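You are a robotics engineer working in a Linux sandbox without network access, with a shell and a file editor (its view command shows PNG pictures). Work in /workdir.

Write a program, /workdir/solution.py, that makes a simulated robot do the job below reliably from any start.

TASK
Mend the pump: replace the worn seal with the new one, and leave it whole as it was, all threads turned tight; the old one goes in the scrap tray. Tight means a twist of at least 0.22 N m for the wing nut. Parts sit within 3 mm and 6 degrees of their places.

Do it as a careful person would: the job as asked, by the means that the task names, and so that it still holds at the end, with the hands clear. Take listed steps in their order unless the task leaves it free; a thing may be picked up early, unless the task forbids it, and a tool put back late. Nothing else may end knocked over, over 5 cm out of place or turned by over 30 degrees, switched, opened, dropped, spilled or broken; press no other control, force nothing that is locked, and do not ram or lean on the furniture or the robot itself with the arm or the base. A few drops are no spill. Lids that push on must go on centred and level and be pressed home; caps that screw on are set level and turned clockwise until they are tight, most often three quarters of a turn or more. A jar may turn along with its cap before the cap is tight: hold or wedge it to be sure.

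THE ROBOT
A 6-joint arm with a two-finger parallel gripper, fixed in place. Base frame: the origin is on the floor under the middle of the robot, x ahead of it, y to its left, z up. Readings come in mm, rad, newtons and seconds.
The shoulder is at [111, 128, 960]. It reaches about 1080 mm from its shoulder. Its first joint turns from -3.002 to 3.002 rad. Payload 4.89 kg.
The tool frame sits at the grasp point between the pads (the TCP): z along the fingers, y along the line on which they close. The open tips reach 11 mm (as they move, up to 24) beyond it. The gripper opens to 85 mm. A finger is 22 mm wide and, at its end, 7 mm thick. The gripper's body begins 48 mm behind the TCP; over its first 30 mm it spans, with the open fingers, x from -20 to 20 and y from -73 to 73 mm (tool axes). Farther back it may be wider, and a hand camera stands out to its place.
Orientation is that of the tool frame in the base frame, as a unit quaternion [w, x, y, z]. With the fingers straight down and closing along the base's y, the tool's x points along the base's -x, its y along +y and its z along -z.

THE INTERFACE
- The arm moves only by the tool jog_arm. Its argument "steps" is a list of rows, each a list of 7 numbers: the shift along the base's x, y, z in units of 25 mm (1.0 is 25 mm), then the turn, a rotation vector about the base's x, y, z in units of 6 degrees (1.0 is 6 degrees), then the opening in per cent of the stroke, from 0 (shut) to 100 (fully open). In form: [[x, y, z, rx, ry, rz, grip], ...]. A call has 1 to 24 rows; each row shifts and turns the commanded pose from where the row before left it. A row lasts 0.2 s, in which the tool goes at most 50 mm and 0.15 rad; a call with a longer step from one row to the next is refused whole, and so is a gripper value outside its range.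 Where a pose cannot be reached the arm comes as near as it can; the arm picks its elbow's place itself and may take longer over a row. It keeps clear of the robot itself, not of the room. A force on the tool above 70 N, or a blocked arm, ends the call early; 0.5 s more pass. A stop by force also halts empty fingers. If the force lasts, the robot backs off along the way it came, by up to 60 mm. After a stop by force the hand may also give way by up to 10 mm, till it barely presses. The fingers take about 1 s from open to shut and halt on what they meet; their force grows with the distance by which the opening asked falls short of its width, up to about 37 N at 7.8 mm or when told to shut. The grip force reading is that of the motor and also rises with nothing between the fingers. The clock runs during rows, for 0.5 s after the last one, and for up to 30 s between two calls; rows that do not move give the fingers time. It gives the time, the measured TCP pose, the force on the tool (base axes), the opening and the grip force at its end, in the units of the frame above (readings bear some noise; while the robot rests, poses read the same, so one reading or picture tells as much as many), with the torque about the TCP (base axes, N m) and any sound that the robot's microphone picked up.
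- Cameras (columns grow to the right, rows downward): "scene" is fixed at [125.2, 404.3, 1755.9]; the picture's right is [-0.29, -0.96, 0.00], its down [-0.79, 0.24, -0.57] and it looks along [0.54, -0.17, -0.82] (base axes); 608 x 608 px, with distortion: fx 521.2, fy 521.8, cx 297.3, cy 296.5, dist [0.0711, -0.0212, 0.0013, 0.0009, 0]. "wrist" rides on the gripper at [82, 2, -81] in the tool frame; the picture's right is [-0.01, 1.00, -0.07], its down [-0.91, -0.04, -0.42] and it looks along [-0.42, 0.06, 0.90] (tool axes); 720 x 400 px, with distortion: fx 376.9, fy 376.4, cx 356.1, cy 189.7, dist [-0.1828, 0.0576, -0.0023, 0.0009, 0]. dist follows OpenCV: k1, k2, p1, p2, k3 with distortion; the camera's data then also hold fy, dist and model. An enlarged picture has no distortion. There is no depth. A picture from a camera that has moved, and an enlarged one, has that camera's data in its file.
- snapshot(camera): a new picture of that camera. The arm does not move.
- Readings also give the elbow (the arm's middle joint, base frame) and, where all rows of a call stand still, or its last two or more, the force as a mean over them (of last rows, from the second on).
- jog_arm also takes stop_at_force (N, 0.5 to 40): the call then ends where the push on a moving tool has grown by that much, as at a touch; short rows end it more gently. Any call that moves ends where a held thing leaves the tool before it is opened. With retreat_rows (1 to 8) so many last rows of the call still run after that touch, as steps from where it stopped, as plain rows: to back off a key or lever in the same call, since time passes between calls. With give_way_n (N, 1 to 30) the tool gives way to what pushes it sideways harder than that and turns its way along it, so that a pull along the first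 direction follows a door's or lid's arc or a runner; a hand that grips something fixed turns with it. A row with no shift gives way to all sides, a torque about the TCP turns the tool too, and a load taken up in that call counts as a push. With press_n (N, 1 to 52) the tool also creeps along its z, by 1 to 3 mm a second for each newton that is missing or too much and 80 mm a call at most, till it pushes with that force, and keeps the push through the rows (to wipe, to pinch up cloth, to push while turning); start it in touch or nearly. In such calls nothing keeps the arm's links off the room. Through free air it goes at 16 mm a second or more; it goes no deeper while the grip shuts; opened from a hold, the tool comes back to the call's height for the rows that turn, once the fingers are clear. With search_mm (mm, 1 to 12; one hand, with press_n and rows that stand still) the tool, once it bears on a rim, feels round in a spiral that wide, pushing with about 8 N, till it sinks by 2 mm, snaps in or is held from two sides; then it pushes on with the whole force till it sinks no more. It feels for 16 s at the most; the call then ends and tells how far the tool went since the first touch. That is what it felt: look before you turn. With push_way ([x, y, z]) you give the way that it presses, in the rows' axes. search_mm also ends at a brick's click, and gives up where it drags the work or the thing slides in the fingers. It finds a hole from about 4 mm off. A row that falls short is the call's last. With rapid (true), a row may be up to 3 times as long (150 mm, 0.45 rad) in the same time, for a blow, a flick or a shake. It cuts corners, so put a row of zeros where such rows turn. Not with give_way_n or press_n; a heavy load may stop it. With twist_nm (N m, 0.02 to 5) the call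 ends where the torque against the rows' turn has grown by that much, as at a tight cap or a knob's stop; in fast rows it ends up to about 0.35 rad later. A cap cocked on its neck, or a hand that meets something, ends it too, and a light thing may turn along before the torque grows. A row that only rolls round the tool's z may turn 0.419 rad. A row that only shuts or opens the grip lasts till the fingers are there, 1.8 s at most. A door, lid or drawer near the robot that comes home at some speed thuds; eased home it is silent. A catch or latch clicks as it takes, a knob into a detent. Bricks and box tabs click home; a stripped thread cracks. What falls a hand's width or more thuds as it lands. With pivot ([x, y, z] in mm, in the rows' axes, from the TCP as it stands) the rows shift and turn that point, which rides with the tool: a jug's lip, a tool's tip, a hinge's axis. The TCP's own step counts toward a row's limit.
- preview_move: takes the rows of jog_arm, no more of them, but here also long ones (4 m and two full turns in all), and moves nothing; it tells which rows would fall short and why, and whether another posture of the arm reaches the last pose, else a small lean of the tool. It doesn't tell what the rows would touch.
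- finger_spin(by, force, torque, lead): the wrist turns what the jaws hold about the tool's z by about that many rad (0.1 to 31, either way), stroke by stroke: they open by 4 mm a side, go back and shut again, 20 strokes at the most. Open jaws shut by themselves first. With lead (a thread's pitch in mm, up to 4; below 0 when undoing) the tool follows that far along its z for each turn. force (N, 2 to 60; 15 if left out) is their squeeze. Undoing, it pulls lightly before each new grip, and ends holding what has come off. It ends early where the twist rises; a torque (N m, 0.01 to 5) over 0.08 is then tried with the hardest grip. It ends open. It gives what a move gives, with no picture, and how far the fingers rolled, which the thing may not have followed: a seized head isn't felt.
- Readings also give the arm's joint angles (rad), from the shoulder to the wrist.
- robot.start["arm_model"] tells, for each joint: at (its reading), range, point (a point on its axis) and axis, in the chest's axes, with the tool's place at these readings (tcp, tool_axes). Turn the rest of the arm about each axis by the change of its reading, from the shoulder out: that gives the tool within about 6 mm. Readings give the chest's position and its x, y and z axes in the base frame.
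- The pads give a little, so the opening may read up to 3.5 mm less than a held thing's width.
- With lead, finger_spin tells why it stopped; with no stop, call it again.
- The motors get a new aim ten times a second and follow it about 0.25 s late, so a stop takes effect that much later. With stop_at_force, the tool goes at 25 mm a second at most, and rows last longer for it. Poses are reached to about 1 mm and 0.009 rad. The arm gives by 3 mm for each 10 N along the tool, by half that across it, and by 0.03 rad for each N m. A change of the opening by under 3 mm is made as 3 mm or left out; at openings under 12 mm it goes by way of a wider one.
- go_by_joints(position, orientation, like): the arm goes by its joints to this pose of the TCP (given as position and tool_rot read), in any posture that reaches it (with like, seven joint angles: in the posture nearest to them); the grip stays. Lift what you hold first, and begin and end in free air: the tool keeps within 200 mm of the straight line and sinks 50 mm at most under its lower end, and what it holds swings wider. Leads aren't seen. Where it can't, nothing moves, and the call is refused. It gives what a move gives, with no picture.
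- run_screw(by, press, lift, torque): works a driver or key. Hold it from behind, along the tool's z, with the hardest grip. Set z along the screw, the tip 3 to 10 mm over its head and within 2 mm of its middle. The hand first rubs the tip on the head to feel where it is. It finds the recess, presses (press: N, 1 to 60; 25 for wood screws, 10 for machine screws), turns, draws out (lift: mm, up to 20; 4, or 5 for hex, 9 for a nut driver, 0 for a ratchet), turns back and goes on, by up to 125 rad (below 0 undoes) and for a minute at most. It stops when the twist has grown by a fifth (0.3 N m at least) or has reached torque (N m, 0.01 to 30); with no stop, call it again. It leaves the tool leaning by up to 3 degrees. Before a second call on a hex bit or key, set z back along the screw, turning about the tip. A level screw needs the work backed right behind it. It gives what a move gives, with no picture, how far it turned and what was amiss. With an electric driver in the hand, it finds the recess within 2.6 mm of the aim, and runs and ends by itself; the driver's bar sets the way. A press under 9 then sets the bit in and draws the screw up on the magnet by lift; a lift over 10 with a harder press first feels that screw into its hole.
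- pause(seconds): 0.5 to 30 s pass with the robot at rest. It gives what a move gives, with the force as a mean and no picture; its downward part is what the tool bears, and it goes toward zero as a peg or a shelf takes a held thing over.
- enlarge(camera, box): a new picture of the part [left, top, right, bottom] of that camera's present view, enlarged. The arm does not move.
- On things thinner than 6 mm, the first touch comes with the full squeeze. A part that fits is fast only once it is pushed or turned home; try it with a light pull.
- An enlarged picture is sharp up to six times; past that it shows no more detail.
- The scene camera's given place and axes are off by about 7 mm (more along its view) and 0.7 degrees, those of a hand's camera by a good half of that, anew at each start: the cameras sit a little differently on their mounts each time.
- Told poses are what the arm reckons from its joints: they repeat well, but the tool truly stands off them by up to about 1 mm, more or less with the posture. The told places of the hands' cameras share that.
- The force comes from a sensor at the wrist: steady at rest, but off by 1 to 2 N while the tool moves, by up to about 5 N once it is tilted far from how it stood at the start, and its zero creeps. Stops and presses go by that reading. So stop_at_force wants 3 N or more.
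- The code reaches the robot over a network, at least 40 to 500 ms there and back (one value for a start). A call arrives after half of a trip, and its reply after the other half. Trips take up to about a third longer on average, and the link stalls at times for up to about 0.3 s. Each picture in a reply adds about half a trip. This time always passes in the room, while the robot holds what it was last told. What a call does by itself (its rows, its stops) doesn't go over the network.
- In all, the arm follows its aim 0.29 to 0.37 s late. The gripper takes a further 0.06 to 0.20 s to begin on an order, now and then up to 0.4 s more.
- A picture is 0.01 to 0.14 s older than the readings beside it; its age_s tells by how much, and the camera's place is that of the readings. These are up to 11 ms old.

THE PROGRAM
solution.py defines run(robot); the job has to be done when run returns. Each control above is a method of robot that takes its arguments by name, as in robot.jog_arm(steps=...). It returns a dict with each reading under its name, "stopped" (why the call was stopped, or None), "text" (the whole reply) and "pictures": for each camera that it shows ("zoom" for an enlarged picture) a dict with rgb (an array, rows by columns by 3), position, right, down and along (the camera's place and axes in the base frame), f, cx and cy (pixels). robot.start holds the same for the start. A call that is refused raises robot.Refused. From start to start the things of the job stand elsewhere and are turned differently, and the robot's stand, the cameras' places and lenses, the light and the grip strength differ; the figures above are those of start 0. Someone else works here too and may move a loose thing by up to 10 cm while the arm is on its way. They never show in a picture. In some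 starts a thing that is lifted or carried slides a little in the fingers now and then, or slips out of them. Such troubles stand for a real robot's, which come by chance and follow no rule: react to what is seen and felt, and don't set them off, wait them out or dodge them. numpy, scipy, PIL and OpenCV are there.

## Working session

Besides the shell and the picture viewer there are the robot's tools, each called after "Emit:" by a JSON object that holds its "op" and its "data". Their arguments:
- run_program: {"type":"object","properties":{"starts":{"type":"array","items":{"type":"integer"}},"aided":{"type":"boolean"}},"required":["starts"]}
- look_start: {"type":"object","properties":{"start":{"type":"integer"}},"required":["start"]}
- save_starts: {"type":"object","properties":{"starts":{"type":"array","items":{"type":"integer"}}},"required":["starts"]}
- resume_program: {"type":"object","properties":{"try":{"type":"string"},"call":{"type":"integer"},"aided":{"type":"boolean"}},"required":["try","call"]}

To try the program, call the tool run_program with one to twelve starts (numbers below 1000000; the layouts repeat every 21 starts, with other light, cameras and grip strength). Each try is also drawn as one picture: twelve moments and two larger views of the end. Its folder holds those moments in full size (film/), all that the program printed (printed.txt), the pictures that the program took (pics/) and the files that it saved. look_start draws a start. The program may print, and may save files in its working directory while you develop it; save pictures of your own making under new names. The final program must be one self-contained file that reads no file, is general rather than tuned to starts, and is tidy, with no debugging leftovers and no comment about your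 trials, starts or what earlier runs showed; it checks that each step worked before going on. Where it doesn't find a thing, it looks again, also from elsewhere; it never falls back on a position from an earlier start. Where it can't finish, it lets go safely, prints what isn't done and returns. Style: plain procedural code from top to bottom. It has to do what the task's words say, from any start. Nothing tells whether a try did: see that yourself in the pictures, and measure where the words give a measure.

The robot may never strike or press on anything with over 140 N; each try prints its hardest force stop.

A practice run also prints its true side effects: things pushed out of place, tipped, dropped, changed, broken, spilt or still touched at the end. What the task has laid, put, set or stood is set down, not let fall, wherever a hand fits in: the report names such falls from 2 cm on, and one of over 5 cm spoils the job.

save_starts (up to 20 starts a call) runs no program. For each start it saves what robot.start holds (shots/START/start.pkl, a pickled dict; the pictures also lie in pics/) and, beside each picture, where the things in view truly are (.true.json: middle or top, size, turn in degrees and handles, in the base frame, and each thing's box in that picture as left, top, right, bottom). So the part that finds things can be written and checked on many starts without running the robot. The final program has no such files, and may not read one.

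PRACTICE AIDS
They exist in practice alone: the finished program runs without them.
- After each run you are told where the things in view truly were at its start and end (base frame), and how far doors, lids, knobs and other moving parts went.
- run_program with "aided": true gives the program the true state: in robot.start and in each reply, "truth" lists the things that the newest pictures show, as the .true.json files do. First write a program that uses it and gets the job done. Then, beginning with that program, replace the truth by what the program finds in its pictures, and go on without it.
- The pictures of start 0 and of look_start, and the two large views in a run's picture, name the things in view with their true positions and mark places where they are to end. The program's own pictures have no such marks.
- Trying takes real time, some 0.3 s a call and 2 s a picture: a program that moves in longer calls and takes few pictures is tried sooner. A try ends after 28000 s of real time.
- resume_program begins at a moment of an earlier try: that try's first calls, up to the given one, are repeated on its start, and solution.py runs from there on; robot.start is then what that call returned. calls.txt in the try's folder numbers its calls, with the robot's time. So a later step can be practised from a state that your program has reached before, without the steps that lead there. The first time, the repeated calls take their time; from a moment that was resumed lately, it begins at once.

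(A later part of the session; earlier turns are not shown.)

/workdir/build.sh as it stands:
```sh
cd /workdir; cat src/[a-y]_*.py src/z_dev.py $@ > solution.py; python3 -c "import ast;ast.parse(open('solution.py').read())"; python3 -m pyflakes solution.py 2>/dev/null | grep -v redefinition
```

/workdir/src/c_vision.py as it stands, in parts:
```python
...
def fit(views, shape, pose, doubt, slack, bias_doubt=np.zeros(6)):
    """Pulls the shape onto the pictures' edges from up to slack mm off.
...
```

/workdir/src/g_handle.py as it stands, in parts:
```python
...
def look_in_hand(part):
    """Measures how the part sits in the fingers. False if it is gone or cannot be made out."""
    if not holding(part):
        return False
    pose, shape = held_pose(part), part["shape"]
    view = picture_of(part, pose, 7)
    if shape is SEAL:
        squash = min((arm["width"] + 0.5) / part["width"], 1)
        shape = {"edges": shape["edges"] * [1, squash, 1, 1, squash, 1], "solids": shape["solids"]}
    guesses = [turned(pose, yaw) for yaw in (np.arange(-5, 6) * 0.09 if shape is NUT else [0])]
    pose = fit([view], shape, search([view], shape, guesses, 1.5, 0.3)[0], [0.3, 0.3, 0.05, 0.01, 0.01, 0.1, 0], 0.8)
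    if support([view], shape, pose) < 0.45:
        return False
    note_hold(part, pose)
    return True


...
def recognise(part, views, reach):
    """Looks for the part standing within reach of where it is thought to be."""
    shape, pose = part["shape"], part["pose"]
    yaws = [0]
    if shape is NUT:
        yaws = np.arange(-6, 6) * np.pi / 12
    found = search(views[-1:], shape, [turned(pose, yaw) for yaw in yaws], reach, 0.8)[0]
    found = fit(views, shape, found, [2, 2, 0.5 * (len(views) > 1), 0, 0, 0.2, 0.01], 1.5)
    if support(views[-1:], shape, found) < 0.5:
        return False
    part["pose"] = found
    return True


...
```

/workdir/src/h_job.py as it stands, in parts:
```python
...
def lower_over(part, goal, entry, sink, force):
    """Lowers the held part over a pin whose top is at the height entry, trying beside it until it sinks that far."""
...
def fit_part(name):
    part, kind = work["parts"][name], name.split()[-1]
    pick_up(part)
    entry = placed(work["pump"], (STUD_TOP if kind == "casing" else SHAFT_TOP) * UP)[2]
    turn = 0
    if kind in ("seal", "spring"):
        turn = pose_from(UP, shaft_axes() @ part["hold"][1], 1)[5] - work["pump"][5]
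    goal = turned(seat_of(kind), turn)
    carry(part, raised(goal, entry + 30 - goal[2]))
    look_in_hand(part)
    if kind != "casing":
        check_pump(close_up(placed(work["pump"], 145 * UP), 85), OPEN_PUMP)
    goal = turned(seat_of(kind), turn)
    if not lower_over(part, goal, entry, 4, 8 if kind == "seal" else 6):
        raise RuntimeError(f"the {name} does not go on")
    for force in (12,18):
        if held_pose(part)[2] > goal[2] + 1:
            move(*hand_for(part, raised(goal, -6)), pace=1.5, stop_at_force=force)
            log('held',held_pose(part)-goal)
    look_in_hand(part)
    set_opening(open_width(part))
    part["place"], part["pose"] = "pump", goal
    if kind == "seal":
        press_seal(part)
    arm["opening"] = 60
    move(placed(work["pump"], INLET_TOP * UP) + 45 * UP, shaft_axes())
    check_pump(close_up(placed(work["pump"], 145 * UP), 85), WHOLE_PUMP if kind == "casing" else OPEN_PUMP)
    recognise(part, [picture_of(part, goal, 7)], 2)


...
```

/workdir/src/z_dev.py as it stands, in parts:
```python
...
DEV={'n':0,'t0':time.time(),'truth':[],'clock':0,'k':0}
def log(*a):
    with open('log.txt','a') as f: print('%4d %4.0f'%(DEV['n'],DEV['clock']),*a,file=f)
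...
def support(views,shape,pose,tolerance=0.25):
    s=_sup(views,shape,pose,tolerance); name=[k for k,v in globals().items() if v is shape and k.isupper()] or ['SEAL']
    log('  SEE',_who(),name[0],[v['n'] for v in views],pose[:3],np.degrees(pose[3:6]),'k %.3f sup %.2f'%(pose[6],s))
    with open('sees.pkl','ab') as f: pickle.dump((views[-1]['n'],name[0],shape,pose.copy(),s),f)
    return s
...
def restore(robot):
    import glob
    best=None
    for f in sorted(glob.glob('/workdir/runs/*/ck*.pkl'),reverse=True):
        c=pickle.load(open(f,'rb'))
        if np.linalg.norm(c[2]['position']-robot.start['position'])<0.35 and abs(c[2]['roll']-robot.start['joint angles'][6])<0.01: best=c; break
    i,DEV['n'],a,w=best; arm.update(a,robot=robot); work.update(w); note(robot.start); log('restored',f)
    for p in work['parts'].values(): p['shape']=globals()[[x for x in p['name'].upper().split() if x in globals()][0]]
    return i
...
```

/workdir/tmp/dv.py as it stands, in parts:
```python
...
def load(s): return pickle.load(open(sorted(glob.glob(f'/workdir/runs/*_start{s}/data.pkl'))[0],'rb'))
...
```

View /workdir/tmp/m.png

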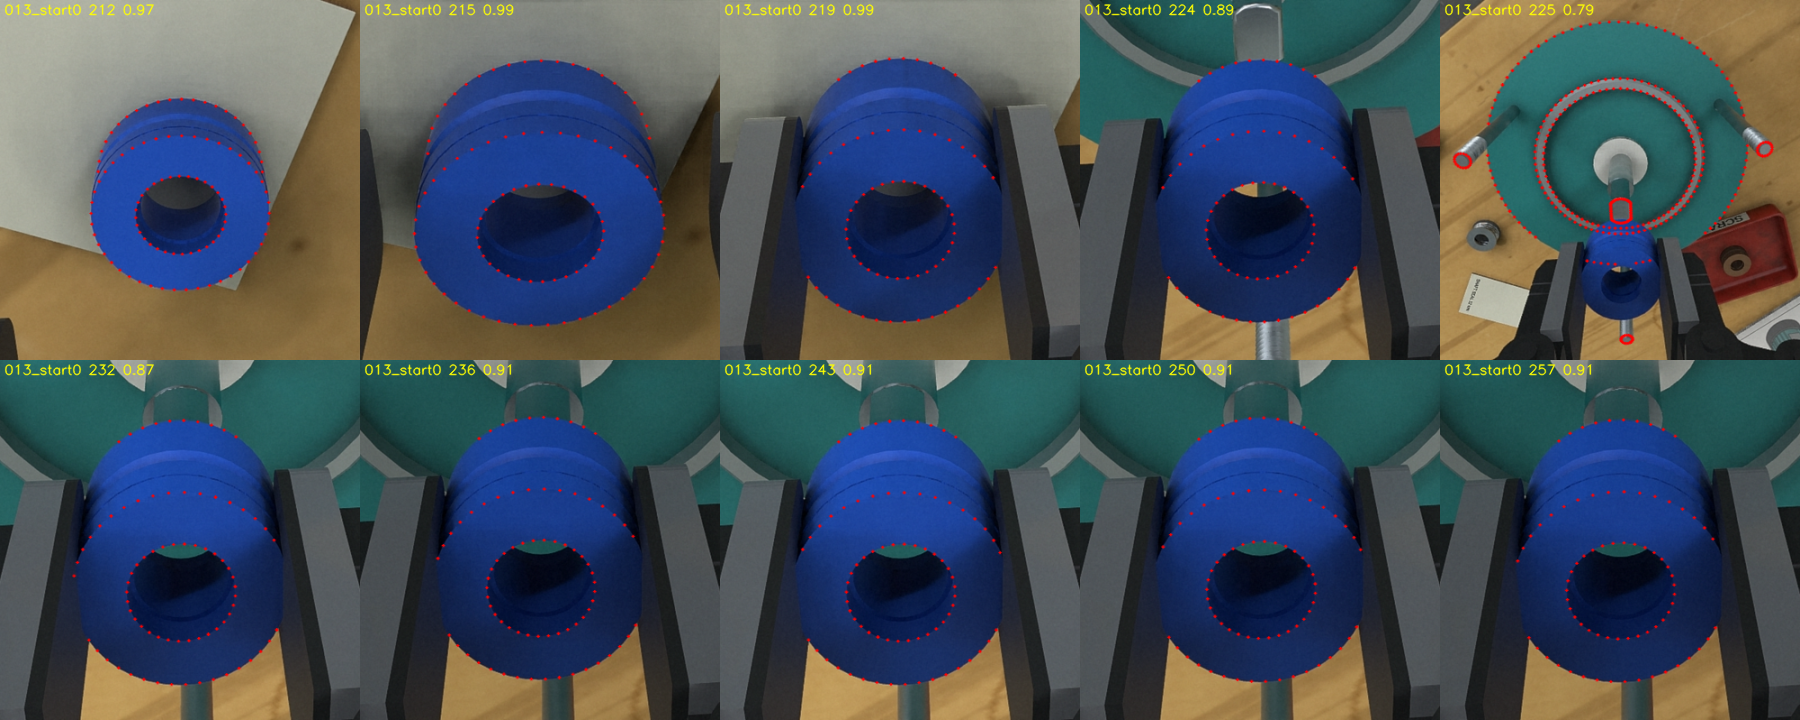

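```bash
cd /workdir && tmp/L 013_0 208 400 | grep held | cut -c1-40 | awk '{print $4,$5,$6}' | paste -sd';'
python3 - <<'E'
s=open('src/h_job.py').read()
s=s.replace('''    if not lower_over(part, goal, entry, 4, 8 if kind == "seal" else 6):
        raise RuntimeError(f"the {name} does not go on")
    for force in (12,18):
''','''    if not lower_over(part, goal, entry, 1 if kind == "seal" else 4, 6):
        raise RuntimeError(f"the {name} does not go on")
    for force in (12,18,24):
''')
open('src/h_job.py','w').write(s)
E
sh build.sh
```

```text
[0. 0.03 47.69;[0.15 0.5 47.79;[0.09 0.29 47.89;[-0.21 -0.16 46.4;[-0.08 -0.18 47.9;[0.98 0.26 48.91;[0.53 0.19 48.11;[-0.84 0.23 47.31;[-0.38 -0.03 46.2;[-0.37 -0.5 47.79;[-0.61 -0.28 47.79;[1.68 -0.19 49.49;[1.46 1.17 49.;[0.18 1.45 49.18;[-0.21 0.55 47.6;[-0.72 0.02 46.09;[-0.65 -0.21 47.58;[-0.02 -1.21 48.87;[0.81 -0.47 48.69
```

Emit:
{"op": "resume_program", "data": {"try": "012_start0", "call": 208, "aided": true}}

```text
start 0: the program ran to its end; ended at 655 s after 140 calls; force stops 0; side effects: none; picture: runs/014_start0/film.png
truly, at the start (base frame, mm): pool pump motor middle [609.0, 415.0, 838.0], turned -69.0 degrees; new seal middle [874.0, 371.0, 752.0], turned 120.0 degrees; brass impeller middle [605.0, 414.0, 911.0], turned -69.0 degrees; pump casing middle [600.0, 412.0, 910.0], turned -69.0 degrees; wing nut middle [664.0, 436.0, 935.0], turned -69.0 degrees; wing nut middle [557.0, 454.0, 936.0], turned 61.0 degrees; wing nut middle [595.0, 352.0, 935.0], turned -69.0 degrees; tray top [722.0, 578.0, 746.0], turned -50.0 degrees
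truly, at the end (base frame, mm): pool pump motor middle [609.0, 415.0, 838.0], turned -69.0 degrees; brass impeller middle [606.0, 414.0, 911.0], turned -69.0 degrees; pump casing middle [600.0, 413.0, 910.0], turned -70.0 degrees; wing nut middle [456.0, 473.0, 753.0], turned 7.0 degrees; wing nut middle [475.0, 553.0, 753.0], turned -158.0 degrees; wing nut middle [692.0, 260.0, 753.0], turned -8.0 degrees; worn seal middle [724.0, 583.0, 753.0], turned -60.0 degrees; tray top [722.0, 578.0, 746.0], turned -50.0 degrees; seal card middle [863.0, 353.0, 743.0], turned -6.0 degrees; scrap tray middle [722.0, 578.0, 754.0], turned -50.0 degrees
Traceback (most recent call last):
  File "solution.py", line 1164, in run
    STEPS[i][1](*STEPS[i][2:])
    ~~~~~~~~~~~^^^^^^^^^^^^^^^
  File "solution.py", line 1073, in fit_nut
    pick_up(nut)
    ~~~~~~~^^^^^
  File "solution.py", line 839, in pick_up
    raise RuntimeError(f"the {part['name']} was not found")
RuntimeError: the nut 3 was not found
```

```bash
cd /workdir && tmp/L 014_0 230 400 135 | grep -v "travel\|settle\|pick_up<\|rise<pick\|set_op" | sed -E 's/ T \[[^]]*\]//; s/<fit_part//'
```

```text
 230 478 fit_part [605.3 413.5 944.3] ln 0.5 rl 0.09 F [0.2,0.1,0.1] w 25.2 STOP6
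 230 478 held [-0.08 -0.3 47.36 0. 0. 0. -0. ]
 231 484 fit_part [605.3 413.8 914.7] ln 0.6 rl 0.09 F [-1.9,-1.6,13.0] w 29.1 
 232 488 fit_part [605.1 413.8 897.2] ln 0.6 rl 0.09 F [-2.2,-1.4,13.9] w 29.1 
 232 488 held [-0.23 0.01 0.25 0. -0. 0. -0. ]
 233 488 SEE look_in_hand SEAL [233] [605.27 413.89 871.21] [0.25 0.08 -159.08] k 1.036 sup 0.78
 235 492 rise<press_seal [605.3 413.6 909.2] ln 0.5 rl 0.09 F [0.2,-0.2,-0.2] w 44.5 
 238 496 press_seal [605.2 413.9 909.7] ln 0.3 rl 0.10 F [-0.8,-0.4,5.8] w 16.5 
 239 498 press_seal [605.2 413.9 909.7] ln 0.3 rl 0.10 F [-1.51,-0.76,9.63] w 16.5 
 239 498 tips above -0.14037028900054338
 240 501 press_seal [605.2 413.9 909.5] ln 0.3 rl 0.10 F [-3.01,-1.59,18.75] w 16.5 
 240 501 tips above -0.34037028900058885
 241 503 press_seal [605.1 414.1 909.5] ln 0.5 rl 0.10 F [-5.87,-2.6,33.11] w 16.8 
 241 503 tips above -0.34037028900058885
 242 506 press_seal [605.1 414.1 909.4] ln 0.5 rl 0.10 F [-8.31,-3.44,48.34] w 17.1 
 242 506 tips above -0.4403702890006116
 243 508 rise<press_seal [605.2 413.9 909.6] ln 0.4 rl 0.10 F [0.4,1.1,10.8] w 16.5 
 244 509 rise<press_seal [604.2 413.8 944.2] ln 0.3 rl 0.10 F [0.3,-0.1,0.2] w 16.5 
 245 510 fit_part [604.6 413.9 998.6] ln 0.4 rl 0.10 F [0.2,-0.4,-0.4] w 60.5 
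 246 510 SEE check_pump OPEN_PUMP [246] [605.29 413.81 741.93] [0. 0. 20.48] k 1.038 sup 0.86
 247 510 SEE recognise SEAL [247] [605.43 413.95 870.93] [0. 0. -159.52] k 1.037 sup 0.86
 247 510 === CHECKPOINT 10 call 247 rt 65 fit the spring
 250 515 SEE recognise<pick_up SPRING [250] [772.28 324.24 741.93] [0. 0. -104.94] k 1.036 sup 0.86
 253 520 SEE recognise<pick_up SPRING [253] [772.18 323.75 743. ] [0. 0. -104.95] k 1.026 sup 0.99
 257 524 SEE look_in_hand<close_on SPRING [257] [771.91 323.58 742.98] [0.19 0.1 -110.19] k 1.026 sup 0.97
 262 531 SEE look_in_hand SPRING [262] [604.82 413.76 951.14] [-0.01 0.49 -159.34] k 1.026 sup 0.92
 263 531 SEE check_pump OPEN_PUMP [263] [605.3 413.83 741.93] [0. 0. 20.28] k 1.038 sup 0.82
 268 539 lower_over [605.6 413.9 945.3] ln 0.3 rl 0.10 F [-0.2,0.0,-0.3] w 28.0 STOP7
 268 539 held [-0.41 -0.34 33.16 -0. 0. -0. -0.01] entry 34.662912712146635
 269 541 rise<lower_over [605.9 414.6 950.9] ln 0.3 rl 0.10 F [0.2,0.1,-0.5] w 28.0 
 270 541 SEE look_in_hand<lower_over SPRING [270] [605.33 414.31 924.5 ] [-0.36 0.71 -159.78] k 1.026 sup 0.93
 275 548 lower_over [605.6 413.5 945.1] ln 0.6 rl 0.09 F [0.0,-0.1,-0.3] w 28.0 STOP6
 275 548 held [-0.03 -0.47 32.92 -0. 0. 0.01 -0.01] entry 34.662912712146635
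 276 549 rise<lower_over [605.8 413.6 950.7] ln 0.6 rl 0.09 F [-0.1,0.4,-0.9] w 28.0 
 277 549 SEE look_in_hand<lower_over SPRING [277] [605.1 413.54 924.26] [-0.31 0.99 -159.28] k 1.026 sup 0.97
 282 556 lower_over [604.9 413.6 944.8] ln 1.7 rl 0.11 F [-1.0,0.1,-0.3] w 28.0 STOP6
 282 556 held [-0.58 -0.19 32.58 -0. -0. -0. -0.01] entry 34.662912712146635
 283 558 rise<lower_over [605.1 413.8 951. ] ln 1.7 rl 0.11 F [0.1,0.2,-0.8] w 28.0 
 284 558 SEE look_in_hand<lower_over SPRING [284] [604.79 413.59 924.51] [-0.57 1.03 -159.84] k 1.026 sup 0.97
 289 569 lower_over [604.3 413.5 913.5] ln 3.0 rl 0.10 F [-0.2,0.1,0.4] w 28.0 
 290 570 lower_over [604.3 413.6 913. ] ln 3.0 rl 0.10 F [0.0,0.3,0.4] w 28.0 STOP2
 290 570 held [-0.78 -0.08 0.73 0. -0. 0. -0.01] entry 34.662912712146635
 291 570 SEE look_in_hand SPRING [291] [604.83 413.91 886.49] [0.19 -0.24 -159.45] k 1.026 sup 0.77
 293 574 fit_part [604.8 414.3 997.8] ln 0.3 rl 0.10 F [-0.2,-0.2,-0.6] w 60.8 
 294 574 SEE check_pump OPEN_PUMP [294] [605.17 413.9 741.93] [0. 0. 20.32] k 1.038 sup 0.86
 295 574 SEE recognise SPRING [295] [605.29 414.3 885.78] [0. 0. -159.7] k 1.034 sup 0.73
 295 574 === CHECKPOINT 11 call 295 rt 116 fit the impeller
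 298 579 SEE recognise<pick_up IMPELLER [298] [796.96 231.95 741.93] [0. 0. 0.04] k 1.031 sup 0.82
 301 583 SEE recognise<pick_up IMPELLER [301] [796.78 231.91 742.46] [0. 0. 0.14] k 1.027 sup 0.76
 304 586 SEE look_in_hand<close_on IMPELLER [304] [796.75 232.25 742.46] [0.13 0. -0.15] k 1.027 sup 0.77
 309 594 SEE look_in_hand IMPELLER [309] [605.04 414.23 950.57] [0.09 -0.17 20.56] k 1.027 sup 0.68
 310 594 SEE check_pump OPEN_PUMP [310] [605.37 413.87 741.93] [0. 0. 20.42] k 1.038 sup 0.53
 315 604 lower_over [605.4 413.9 935.3] ln 0.4 rl 0.10 F [0.3,-0.1,-2.1] w 24.4 STOP16
 315 604 held [-0.05 -0.03 0.16 -0. 0. 0. -0.01] entry 19.822204574910188
 316 604 SEE look_in_hand IMPELLER [316] [605.6 413.77 900.8 ] [0.03 -0.06 20.44] k 1.027 sup 0.67
 318 607 fit_part [605.2 413.6 998.7] ln 0.3 rl 0.10 F [0.1,0.1,-0.4] w 59.6 
 319 607 SEE check_pump OPEN_PUMP [319] [605.18 414.02 741.93] [0. 0. 20.42] k 1.038 sup 0.67
 320 607 SEE recognise IMPELLER [320] [605.43 413.94 900.62] [0. 0. 20.24] k 1.034 sup 0.83
 320 607 === CHECKPOINT 12 call 320 rt 145 fit the casing
 323 613 SEE recognise<pick_up CASING [323] [456.16 699.67 741.93] [0. 0. 44.79] k 1.041 sup 0.67
 326 617 SEE recognise<pick_up CASING [326] [455.98 699.64 742.54] [0. 0. 44.82] k 1.037 sup 0.59
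 329 620 SEE look_in_hand<close_on CASING [329] [456.12 699.91 742.53] [0.12 -0.1 44.92] k 1.037 sup 0.58
 334 629 SEE look_in_hand CASING [334] [604.67 413.56 964.03] [0.11 0.19 20.35] k 1.037 sup 0.58
 339 640 lower_over [605.5 414.4 985.5] ln 0.3 rl 0.10 F [0.8,-0.8,-3.3] w 43.1 
 340 646 lower_over [605.7 414.2 953.5] ln 0.5 rl 0.10 F [-0.1,-0.1,-2.3] w 43.1 STOP24
 340 646 held [-0.05 -0.16 0.22 -0. 0. -0. -0. ] entry 66.41995250231685
 341 646 SEE look_in_hand CASING [341] [605.22 414.37 867.74] [0. 0.05 20.63] k 1.037 sup 0.58
 343 649 fit_part [604.5 414.7 998.5] ln 0.1 rl 0.10 F [0.0,-0.8,-0.6] w 60.8 
 344 649 SEE check_pump WHOLE_PUMP [344] [605.32 414.42 741.93] [0. 0. 20.42] k 1.038 sup 0.79
 345 649 SEE recognise CASING [345] [605.26 414.41 867.51] [0. 0. 20.56] k 1.039 sup 0.64
 345 649 === CHECKPOINT 13 call 345 rt 190 fit and tighten nut 3
 348 654 SEE recognise<pick_up NUT [348] [692.03 260.08 741.93] [0. 0. -192.39] k 1.042 sup 0.49
 348 654 Traceback (most recent call last):
```

```bash
cd /workdir && python3 - <<'E'
s=open('src/g_handle.py').read()
s=s.replace('''    found = fit(views, shape, found, [2, 2, 0.5 * (len(views) > 1), 0, 0, 0.2, 0.01], 1.5)
    if support(views[-1:], shape, found) < 0.5:''','''    found = fit(views[-1:], shape, found, [2, 2, 0, 0, 0, 0.2, 0], 1.5)
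    if support(views[-1:], shape, found) < 0.35:''').replace("shape, pose) < 0.45:","shape, pose) < 0.35:")
open('src/g_handle.py','w').write(s)
E
sh build.sh
```

```text
(no output)
```

Emit:
{"op": "resume_program", "data": {"try": "014_start0", "call": 345, "aided": true}}

```text
start 0: the program crashed; ended at 650 s after 0 calls; force stops 0; side effects: none; picture: runs/015_start0/film.png
truly, at the start (base frame, mm): pool pump motor middle [609.0, 415.0, 838.0], turned -69.0 degrees; new seal middle [874.0, 371.0, 752.0], turned 120.0 degrees; brass impeller middle [605.0, 414.0, 911.0], turned -69.0 degrees; pump casing middle [600.0, 412.0, 910.0], turned -69.0 degrees; wing nut middle [664.0, 436.0, 935.0], turned -69.0 degrees; wing nut middle [557.0, 454.0, 936.0], turned 61.0 degrees; wing nut middle [595.0, 352.0, 935.0], turned -69.0 degrees; tray top [722.0, 578.0, 746.0], turned -50.0 degrees
truly, at the end (base frame, mm): pool pump motor middle [609.0, 415.0, 838.0], turned -69.0 degrees; brass impeller middle [606.0, 414.0, 911.0], turned -69.0 degrees; pump casing middle [600.0, 413.0, 910.0], turned -70.0 degrees; wing nut middle [456.0, 473.0, 753.0], turned 7.0 degrees; wing nut middle [475.0, 553.0, 753.0], turned -158.0 degrees; wing nut middle [692.0, 260.0, 753.0], turned -8.0 degrees; worn seal middle [724.0, 583.0, 753.0], turned -60.0 degrees; tray top [722.0, 578.0, 746.0], turned -50.0 degrees; scrap tray middle [722.0, 578.0, 754.0], turned -50.0 degrees; seal card middle [863.0, 353.0, 743.0], turned -6.0 degrees
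Traceback (most recent call last):
  File "solution.py", line 1160, in run
    else: first=restore(robot)
                ~~~~~~~^^^^^^^
  File "solution.py", line 1154, in restore
    i,DEV['n'],a,w=best; arm.update(a,robot=robot); work.update(w); note(robot.start); log('restored',f)
    ^^^^^^^^^^^^^^
TypeError: cannot unpack non-iterable NoneType object
```

```bash
cd /workdir && tmp/L 015_0 358 420 190 | grep -v "travel\|settle\|pick_up<\|rise<pick\|set_op\|take_new" | sed -E 's/<fit_nut//'
```

```text
awk: fatal: cannot open file `/workdir/runs/015_start0/log.txt' for reading: No such file or directory
```

```bash
cd /workdir && python3 - <<'E'
s=open('src/z_dev.py').read()
a=s.index("    best=None\n"); b=s.index("    i,DEV['n'],a,w=best")
s=s[:a]+'''    f=open('/workdir/tmp/resume.txt').read().strip(); best=pickle.load(open(f,'rb')); log(robot.start.get('position'),best[2]['position'])
'''+s[b:]
open('src/z_dev.py','w').write(s)
E
cat > tmp/R <<'E'
#!/bin/bash
d=/workdir/runs/${1/_/_start}; printf "$d/ck%02d.pkl" $2 > /workdir/tmp/resume.txt; grep "CHECKPOINT $2 " $d/log.txt; sh /workdir/build.sh $3
E
chmod +x tmp/R; tmp/R 014_0 13
```

```text
 345  649 === CHECKPOINT 13 call 345 rt 190 fit and tighten nut 3
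```

Emit:
{"op": "resume_program", "data": {"try": "014_start0", "call": 345, "aided": true}}

```text
start 0: the program ran to its end; ended at 1057 s after 193 calls; force stops 0; side effects: none; picture: runs/016_start0/film.png
truly, at the start (base frame, mm): pool pump motor middle [609.0, 415.0, 838.0], turned -69.0 degrees; new seal middle [874.0, 371.0, 752.0], turned 120.0 degrees; brass impeller middle [605.0, 414.0, 911.0], turned -69.0 degrees; pump casing middle [600.0, 412.0, 910.0], turned -69.0 degrees; wing nut middle [664.0, 436.0, 935.0], turned -69.0 degrees; wing nut middle [557.0, 454.0, 936.0], turned 61.0 degrees; wing nut middle [595.0, 352.0, 935.0], turned -69.0 degrees; tray top [722.0, 578.0, 746.0], turned -50.0 degrees
truly, at the end (base frame, mm): pool pump motor middle [609.0, 415.0, 838.0], turned -69.0 degrees; brass impeller middle [606.0, 414.0, 911.0], turned -70.0 degrees; pump casing middle [600.0, 413.0, 910.0], turned -70.0 degrees; wing nut middle [664.0, 436.0, 935.0], turned 97.0 degrees; wing nut middle [477.0, 552.0, 753.0], turned -132.0 degrees; wing nut middle [595.0, 352.0, 935.0], turned 61.0 degrees; worn seal middle [724.0, 583.0, 753.0], turned -60.0 degrees; tray top [722.0, 578.0, 746.0], turned -50.0 degrees; scrap tray middle [722.0, 578.0, 754.0], turned -50.0 degrees; seal card middle [863.0, 353.0, 743.0], turned -6.0 degrees; pump leaflet middle [968.0, 676.0, 875.0], turned -29.0 degrees
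ALL DONE
```

```bash
cd /workdir && head -1 runs/016_start0/log.txt; tmp/L 016_0 358 420 190 | grep -v "travel\|settle\|pick_up<\|rise<pick\|set_op\|take_new" | sed -E 's/<fit_nut//'
```

```text
   0    0 [604.7, 414.5, 998.5] [604.5 414.7 998.5]
 362 676 SEE look_in_hand NUT [362] [594.59 352.97 956.35] [0.49 0.09 13.95] k 1.038 sup 0.56
 368 684 lower_over [595.7 353. 959.5] ln 0.7 rl -2.97 F [0.0,-0.1,-0.5] T [0.02,-0.02,0.02] w 14.8 STOP5
 368 684 held [0.11 -0.15 8.07 0. 0. -0.01 0. ] entry 9.340305820638378
 369 688 fit_nut<_run_code [595.3 352.4 959. ] ln 0.5 rl 3.01 F [-1.9,-2.3,1.9] T [-0.05,0.03,0.03] w 14.8 
 370 688 est 7.066766829393032 [([596.0,353.0,943.0],-145.0,1,[932.0,954.0])] 924.5896237686909
 371 690 comes_off [595.5 353.3 963.2] ln 0.3 rl 3.01 F [-0.13,-0.25,-0.34] T [0.1,-0.05,0.0] w 14.8 
 371 690 comes off True
 372 691 fit_nut<_run_code [595.7 353.5 959.6] ln 0.3 rl 3.01 F [-0.3,-0.5,1.8] T [0.07,-0.01,0.01] w 14.8 
 375 702 fit_nut<_run_code [595.2 352. 957. ] ln 0.1 rl 3.02 F [-1.4,-3.1,2.8] T [0.01,-0.06,0.04] w 14.0 
 376 702 est 6.066932392306967 [([595.0,352.0,940.0],-128.0,0,[929.0,951.0])] 924.5896237686909
 379 714 fit_nut<_run_code [594.9 352. 955.9] ln 0.2 rl 3.02 F [0.5,-0.1,2.7] T [-0.02,0.02,0.03] w 14.0 
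 380 714 est 5.067097955220902 [([595.0,352.0,939.0],-129.0,0,[928.0,950.0])] 924.5896237686909
 383 726 fit_nut<_run_code [595.2 352.3 954.6] ln 0.2 rl 3.02 F [0.4,-0.5,2.3] T [0.03,0.03,0.05] w 14.0 
 384 726 est 4.067760206876528 [([595.0,352.0,938.0],-129.0,0,[927.0,948.0])] 924.5896237686909
 387 737 fit_nut<_run_code [594.9 352.1 953.4] ln 0.1 rl 3.02 F [0.2,-0.7,2.8] T [0.07,0.01,0.03] w 14.0 
 388 737 est 3.0684224585321545 [([595.0,352.0,937.0],-129.0,0,[926.0,947.0])] 924.5896237686909
 392 753 fit_nut<_run_code [594.9 351.8 953.5] ln 0.3 rl 0.01 F [-1.0,-4.0,0.7] T [0.04,0.0,0.04] w 14.0 
 393 759 fit_nut<_run_code [595.1 352.1 952.9] ln 0.3 rl 3.02 F [0.2,-0.4,-0.5] T [0.06,0.03,0.04] w 14.0 
 394 759 est 2.067925769790463 [([595.0,352.0,936.0],-129.0,0,[925.0,946.0])] 924.5896237686909
 398 774 fit_nut<_run_code [594.9 352.1 953.4] ln 0.4 rl -0.75 F [0.2,-1.1,-0.3] T [0.04,0.0,-0.07] w 14.0 stopped in row 19: the torque grew by the amount asked; the commanded pose is now t
 399 774 est 1.691932392306967 [([595.0,352.0,935.0],87.0,0,[924.0,946.0])] 924.5896237686909
 400 776 fit_nut<_run_code [594.9 352.1 953.4] ln 0.4 rl -0.72 F [0.02,-0.76,-0.27] T [0.09,-0.02,0.08] w 14.0 
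 401 778 fit_nut<_run_code [594.9 352.1 953.4] ln 0.4 rl -0.68 F [-0.26,-0.38,0.06] T [0.06,-0.1,0.08] w 14.0 
 402 780 fit_nut<_run_code [594.9 352.1 953.4] ln 0.3 rl -0.64 F [0.03,-0.16,0.04] T [0.02,0.03,0.1] w 14.0 
 403 781 fit_nut<_run_code [594.9 352.1 953.4] ln 0.3 rl -0.60 F [-0.03,-0.31,-0.21] T [0.07,-0.01,0.09] w 14.0 
 404 783 fit_nut<_run_code [594.9 352.1 953.4] ln 0.3 rl -0.56 F [0.22,-0.32,-0.21] T [0.02,0.02,0.04] w 14.0 
 405 785 fit_nut<_run_code [594.9 352.1 953.4] ln 0.3 rl -0.52 F [-0.25,-0.15,-0.01] T [0.0,-0.09,0.06] w 14.0 
 406 787 fit_nut<_run_code [594.9 352.1 953.4] ln 0.4 rl -0.48 F [0.02,-0.49,-0.1] T [0.15,0.0,0.09] w 14.0 
 407 788 fit_nut<_run_code [594.9 352.1 953.4] ln 0.3 rl -0.44 F [-0.04,-0.02,0.01] T [0.06,-0.02,0.12] w 14.0 
 408 790 fit_nut<_run_code [594.9 352.1 953.4] ln 0.4 rl -0.40 F [-0.11,-0.32,-0.13] T [0.12,-0.06,0.1] w 14.0 
 409 792 fit_nut<_run_code [594.9 352.1 953.4] ln 0.5 rl -0.36 F [-0.09,-0.55,-0.14] T [0.14,-0.07,0.12] w 14.0 
 410 794 fit_nut<_run_code [594.9 352.1 953.4] ln 0.3 rl -0.32 F [0.21,-0.59,-0.09] T [0.11,0.06,0.13] w 14.0 
 411 795 fit_nut<_run_code [594.9 352.1 953.4] ln 0.3 rl -0.28 F [0.1,-0.75,-0.3] T [0.07,-0.05,0.13] w 14.0 
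 413 798 rise [595.2 352.2 993.7] ln 0.3 rl -0.28 F [0.0,-0.3,-0.6] T [0.06,-0.01,0.0] w 31.9 
 414 798 end [([595.0,352.0,935.0],60.0,0,[924.0,946.0])]
 414 798 === CHECKPOINT 14 call 414 rt 222 fit and tighten nut 2
 417 803 SEE recognise<pick_up NUT [417] [475.54 552.91 741.93] [0. 0. -164.39] k 1.038 sup 0.52
 420 807 SEE recognise<pick_up NUT [420] [475.87 552.48 741.93] [0. 0. -160.92] k 1.038 sup 0.60
```

```bash
cd /workdir && cat src/a_core.py src/b_shapes.py src/c_vision.py
```

```text
"""Replaces the shaft seal of a pool pump. Units are mm, rad, N and N m, in the robot's base frame."""
import cv2
import numpy as np
from scipy import ndimage
from scipy.spatial.transform import Rotation

UP = np.array([0.0, 0.0, 1.0])
TURN = 2 * np.pi

# What is known of the arm (readings, commanded pose, camera error) and of the work.
arm = {"bias": np.zeros(6)}
work = {}


# ---------------------------------------------------------------- geometry

def unit(v):
    return np.asarray(v, float) / np.linalg.norm(v, axis=-1, keepdims=True)


def rot(vector):
    return Rotation.from_rotvec(vector).as_matrix()


def rotvec(matrix):
    return Rotation.from_matrix(matrix).as_rotvec()


def heading(angle):
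    return np.stack([np.cos(angle), np.sin(angle), np.zeros_like(angle)], -1)


def wrap(angle, period=TURN):
    return (angle + period / 2) % period - period / 2


def apart(a, b):
    return np.hypot(a[..., 0] - b[..., 0], a[..., 1] - b[..., 1])


def axes_of(pose):
    """A part's pose is [x, y, z of its foot, tilt about x, tilt about y, yaw, scale]."""
    return rot([pose[3], pose[4], 0]) @ rot(UP * pose[5])


def placed(pose, points):
    return pose[:3] + pose[6] * np.asarray(points, float) @ axes_of(pose).T


def tip_depth(width):
    """How far the finger tips reach beyond the TCP at this opening."""
    return np.sqrt(57.15 ** 2 - (width / 2 - 6.3) ** 2) - 33.05


# ---------------------------------------------------------------- shapes

def circle(radius, z, centre=(0, 0, 0), count=None):
    """Edge samples: each row is a point and the edge's direction there."""
    count = count or int(12 * np.sqrt(radius))
    angles = (np.arange(count) + 0.5) * TURN / count
    return np.hstack([centre + radius * heading(angles) + z * UP, heading(angles + TURN / 4)])


def line(corners, spacing=1.5):
    rows = []
    for a, b in zip(np.array(corners[:-1], float), np.array(corners[1:], float)):
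        count = max(1, round(np.linalg.norm(b - a) / spacing))
        rows += [[*(a + (b - a) * (i + 0.5) / count), *unit(b - a)] for i in range(count)]
    return np.array(rows)


def rectangle(length, width, z, spacing):
    return line([(i * length / 2, j * width / 2, z) for i, j in ((1, 1), (-1, 1), (-1, -1), (1, -1), (1, 1))], spacing)


def tube(inner, outer, low, high, centre=(0, 0, 0)):
    """An upright solid that hides the edges behind it."""
    return centre[0], centre[1], inner, outer, low, high


# The parts at scale 1, each about its own foot. The pump's x points at the stud opposite the spout.
STUDS = 60.3 * heading(np.arange(3) * TURN / 3)
SEAT = {"seal": 124.3, "spring": 138.6, "impeller": 152.9, "casing": 121.0, "nut": 176.0}
SHAFT_TOP, STUD_TOP, INLET_TOP = 172.0, 185.0, 204.0
WING = [(5.2, 11), (10, 19.5), (13, 21), (16, 19.5), (17, 16), (13, 6)]
SPOUT = [(np.cos(a), np.sin(a)) for a in np.linspace(0, np.pi, 9)]
SHAFT = [(4, 4.1), (-4, 4.1), (-5.5, 2), (-5.9, 0), (-5.5, -2), (-4, -4.1), (4, -4.1), (5.5, -2), (5.9, 0),
         (5.5, 2), (4, 4.1)]

NUT = {"edges": np.vstack([circle(7.35, 11), circle(3.35, 11), circle(7.35, 0)]
                          + [line([(i * x, y, z) for x, z in WING], 2) for i in (1, -1) for y in (1.6, -1.6)]),
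       "solids": [tube(3.35, 7.35, 0, 10.8)]}
CASING = {"edges": np.vstack([circle(51.45, 52.3), circle(49.4, 54.9), circle(20.85, 82.05), circle(14.3, 83)]
                             + [circle(radius, 55, stud) for stud in STUDS for radius in (9, 3.3)]
                             + [line([(x, 15.5 * c, 27 + 15.5 * s) for c, s in SPOUT], 3) for x in (-68, -78)]),
          "solids": [tube(0, 51.45, 0, 52), tube(14.3, 20.85, 50, 82)] + [tube(0, 9, 0, 54.8, stud) for stud in STUDS]}
IMPELLER = {"edges": np.vstack([circle(40.8, 2.8), circle(12.45, 20.2), rectangle(12.7, 8.9, 20.9, 0.7)]),
            "solids": [tube(0, 12.45, 0, 20)]}
SPRING = {"edges": np.vstack([circle(13.55, 14.3), circle(6.6, 14.3), circle(13.55, 0)]),
          "solids": [tube(6.6, 13.55, 0, 14.1)]}
SEAL = {"edges": np.vstack([circle(14.4, 14.3), circle(7.3, 14.3), circle(14.4, 0)]),
        "solids": [tube(7.3, 14.4, 0, 14.1)]}
WHOLE_PUMP = {"edges": np.vstack([circle(70.6, 120), circle(51.45, 173.3), circle(49.4, 175.9),
                                  circle(20.85, 203.05), circle(14.3, INLET_TOP)]),
              "solids": [tube(0, 51.45, 121, 173), tube(14.3, 20.85, 170, 203), tube(0, 17, 132, 165, (-65, 0))]
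              + [tube(0, 9, 121, 190, stud) for stud in STUDS]}
OPEN_PUMP = {"edges": np.vstack([circle(70.6, 120), circle(40.7, 124.2), circle(45.35, 123.1),
                                 line([(x, y, SHAFT_TOP) for x, y in SHAFT], 0.7)]
                                + [circle(2.65, 184.3, stud) for stud in STUDS]),
             "solids": [tube(0, 14, 121, 150)] + [tube(0, 3, 121, 184, stud) for stud in STUDS]}


# ---------------------------------------------------------------- vision

def make_view(picture, position, axes, width):
    """A picture without distortion, its edge strengths and the hand's state when it was taken."""
    rgb, f, centre = np.asarray(picture["rgb"], np.uint8), picture["f"], np.array([picture["cx"], picture["cy"]])
    valid = np.ones(rgb.shape[:2], np.uint8)
    if picture.get("dist") is not None:
        lens = np.array([[f, 0, centre[0]], [0, picture.get("fy", f), centre[1]], [0, 0, 1]])
        centre = centre + [60, 30]
        ideal = np.array([[f, 0, centre[0]], [0, f, centre[1]], [0, 0, 1]])
        maps = cv2.initUndistortRectifyMap(lens, np.array(picture["dist"], float), None, ideal,
                                           (rgb.shape[1] + 120, rgb.shape[0] + 60), cv2.CV_32FC1)
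        rgb = cv2.remap(rgb, *maps, cv2.INTER_LINEAR, borderMode=cv2.BORDER_REPLICATE)
        valid = cv2.remap(valid, *maps, cv2.INTER_NEAREST)
    tone = np.log(rgb.astype(np.float32) + 25)
    return {"rgb": rgb, "valid": valid, "tone": tone, "slopes": slopes(tone, 1.1), "f": f, "centre": centre,
            "eye": np.array(picture["position"], float),
            "axes": np.array([picture["right"], picture["down"], picture["along"]], float),
            "hand": (position, axes, width)}


def slopes(tone, blur):
    smooth = cv2.GaussianBlur(tone, (0, 0), blur)
    return cv2.Scharr(smooth, -1, 1, 0, scale=1 / 32), cv2.Scharr(smooth, -1, 0, 1, scale=1 / 32)


def camera(view, bias=None):
    bias = arm["bias"] if bias is None else bias
    return view["eye"] + bias[:3] @ view["axes"], rot(bias[3:]) @ view["axes"]


def project(view, points, bias=None):
    eye, axes = camera(view, bias)
    local = (points - eye) @ axes.T
    return view["centre"] + view["f"] * local[..., :2] / np.maximum(local[..., 2:], 1)


def cast(view, pixel, z):
    """The point at height z that a pixel shows."""
    eye, axes = camera(view)
    ray = np.append((pixel - view["centre"]) / view["f"], 1) @ axes
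    return eye + ray * (z - eye[2]) / ray[2]


def pixels_per_mm(view, point):
    return view["f"] / max((point - view["eye"]) @ view["axes"][2], 30)


def sample(image, pixels):
    pixels = np.clip(pixels, -1e4, 1e4).astype(np.float32)
    return cv2.remap(image, pixels[..., 0], pixels[..., 1], cv2.INTER_LINEAR)


def in_sight(view, points):
    """Which points are inside the picture and not behind the fingers."""
    position, axes, width = view["hand"]
    eye, local = (camera(view)[0] - position) @ axes, (points - position) @ axes
    seen = sample(view["valid"], project(view, points).reshape(len(points), -1, 2)).reshape(points.shape[:-1]) > 0
    for x in (-12, -6, 0, 6, 12):
        share = (eye[0] - x) / np.maximum(eye[0] - local[..., 0], 1e-3)
        crossing = eye + (local - eye) * share[..., None]
        outward, back = np.abs(crossing[..., 1]) - width / 2, tip_depth(width) + 1 - crossing[..., 2]
        seen &= ~((share < 1.03) & (back > 0) & (outward > -0.7) & (outward < 10 + 0.8 * back))
    return seen


def visible_edges(view, shape, pose):
    """The shape's edge samples that neither the hand nor the shape itself hides."""
    points = shape["edges"][:, :3]
    eye = (camera(view)[0] - pose[:3]) @ axes_of(pose) / pose[6]
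    steps = points[:, None] + unit(eye - points)[:, None] * np.geomspace(1.5, 150, 40)[:, None]
    seen = in_sight(view, placed(pose, points))
    for x, y, inner, outer, low, high in shape["solids"]:
        radius = np.hypot(steps[..., 0] - x, steps[..., 1] - y)
        inside = (radius >= inner + 0.2 * (inner > 0)) & (radius < outer - 0.2)
        seen &= ~(inside & (steps[..., 2] > low) & (steps[..., 2] < high)).any(1)
    return shape["edges"][seen]


def edge_pixels(view, edges, pose, bias=None):
    """Where edge samples lie in the picture, and the edges' normals there."""
    pixels = project(view, placed(pose, edges[:, :3]), bias)
    along = project(view, placed(pose, edges[:, :3] + 0.1 * edges[:, 3:]), bias) - pixels
    return pixels, unit(along[:, ::-1] * [1, -1] + 1e-9)


def nearest_edges(view, pixels, normals, reach):
    """Offset along each normal to the best edge within reach, and that edge's strength."""
    offsets = np.arange(-np.ceil(reach) - 0.5, np.ceil(reach) + 0.6, 0.5)
    spots = pixels[:, None] + normals[:, None] * offsets[:, None]
    across = sum(sample(slope, spots) * normals[:, None, i, None] for i, slope in enumerate(view["slopes"]))
    strength = np.sqrt((across ** 2).mean(2))
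    before, middle, after = strength[:, :-2], strength[:, 1:-1], strength[:, 2:]
    merit = (middle > before) * (middle >= after) * middle / (middle + 0.04)
    best = np.arange(len(pixels)), (merit * np.exp(-(offsets[1:-1] / reach) ** 2)).argmax(1)
    bend = np.minimum(before[best] + after[best] - 2 * middle[best], -1e-9)
    fine = np.clip(0.25 * (before[best] - after[best]) / bend, -0.25, 0.25)
    return offsets[1:-1][best[1]] + fine, middle[best] * (merit[best] > 0)


def fit(views, shape, pose, doubt, slack, bias_doubt=np.zeros(6)):
    """Pulls the shape onto the pictures' edges from up to slack mm off.

    doubt is how uncertain each number of the pose is (0 keeps it). With bias_doubt the error of the
    camera's mounting is solved for as well, and kept.
    """
    start, doubt = np.concatenate([pose, arm["bias"]]), np.concatenate([doubt, bias_doubt])
    state, free = start.copy(), np.flatnonzero(doubt)
    for step, share in enumerate((1, 1, 0.7, 0.5, 0.35, 0.25, 0.15, 0.1, 0, 0)):
        if step % 4 == 0:
            shown = [(view, visible_edges(view, shape, state[:7])) for view in views]
        normal, pull = np.eye(len(free)), (start - state)[free] / doubt[free]
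        for view, edges in shown:
            if not len(edges):
                continue
            scale = pixels_per_mm(view, placed(state[:7], edges[:, :3].mean(0)))
            reach = max(slack * share * scale, 0.3 * scale, 2)
            pixels, normals = edge_pixels(view, edges, state[:7], state[7:])
            offset, strength = nearest_edges(view, pixels, normals, reach)
            weight = strength ** 2 / (strength ** 2 + 0.02 ** 2) / (1 + (4 * offset / reach) ** 2) / (reach / 2)
            columns = []
            for i in free:
                nudged = state + 1e-3 * doubt * (np.arange(13) == i)
                moved = project(view, placed(nudged[:7], edges[:, :3]), nudged[7:]) - pixels
                columns.append(1e3 * (moved * normals).sum(1))
            weighted = np.array(columns) * weight
            normal += weighted @ np.transpose(columns)
            pull += weighted @ offset
        state[free] += np.linalg.solve(normal, pull) * doubt[free]
    arm["bias"] = state[7:]
    return state[:7]


def support(views, shape, pose, tolerance=0.25):
    """The share of the shape's visible edges that the pictures really show."""
    hits = []
    for view in views:
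        edges = visible_edges(view, shape, pose)
        if len(edges):
            reach = max(tolerance * pixels_per_mm(view, placed(pose, edges[:, :3].mean(0))), 1)
            offset, strength = nearest_edges(view, *edge_pixels(view, edges, pose), 2 * reach)
            hits += list((np.abs(offset) < reach) & (strength > 0.015))
    return np.sum(hits) / max(len(hits), 0.3 * len(shape["edges"]))


def edge_maps(view, shrink):
    """How much of an edge there is at each pixel of the shrunken picture, for eight directions."""
    small = cv2.resize(view["tone"], None, fx=shrink, fy=shrink, interpolation=cv2.INTER_AREA)
    along_x, along_y = slopes(small, 0.8)
    maps = np.array([np.sqrt(((np.cos(a) * along_x + np.sin(a) * along_y) ** 2).mean(2))
                     for a in np.arange(8, dtype=np.float32) * np.pi / 8])
    maps = np.maximum(maps - np.roll(maps, 4, 0), 0)
    return np.pad(maps / (maps + 0.04), ((0, 0), (1, 1), (1, 1)))


def search(views, shape, guesses, reach, step, keep=1):
    """Slides each guessed pose level by up to reach mm; gives the best-matching poses."""
    span = np.arange(-int(reach / step), int(reach / step) + 1) * step
    shifts = np.stack(np.meshgrid(span, span, [0.0], indexing="ij"), -1).reshape(-1, 3)
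    scores = np.zeros((len(guesses), len(shifts)))
    for view in views:
        shrink = min(1.0, 1.2 / step / pixels_per_mm(view, placed(guesses[0], shape["edges"][:, :3].mean(0))))
        maps = edge_maps(view, shrink)
        for score, guess in zip(scores, guesses):
            edges = visible_edges(view, shape, guess)
            edges = edges[::1 + len(edges) // 120]
            normals = edge_pixels(view, edges, guess)[1]
            ways = np.round(np.arctan2(normals[:, 1], normals[:, 0]) * 8 / np.pi).astype(int) % 8
            for point, way in zip(placed(guess, edges[:, :3]), ways):
                column, row = ((project(view, point + shifts) + 0.5) * shrink + 1).astype(int).T
                score += maps[way, row.clip(0, maps.shape[1] - 1), column.clip(0, maps.shape[2] - 1)] / len(edges)
    found = []
    for _ in range(keep):
        which, where = np.unravel_index(scores.argmax(), scores.shape)
        found.append(guesses[which] + np.append(shifts[where], np.zeros(4)))
        scores[:, apart(shifts, shifts[where]) < 4 * step] = -1
    return found
```

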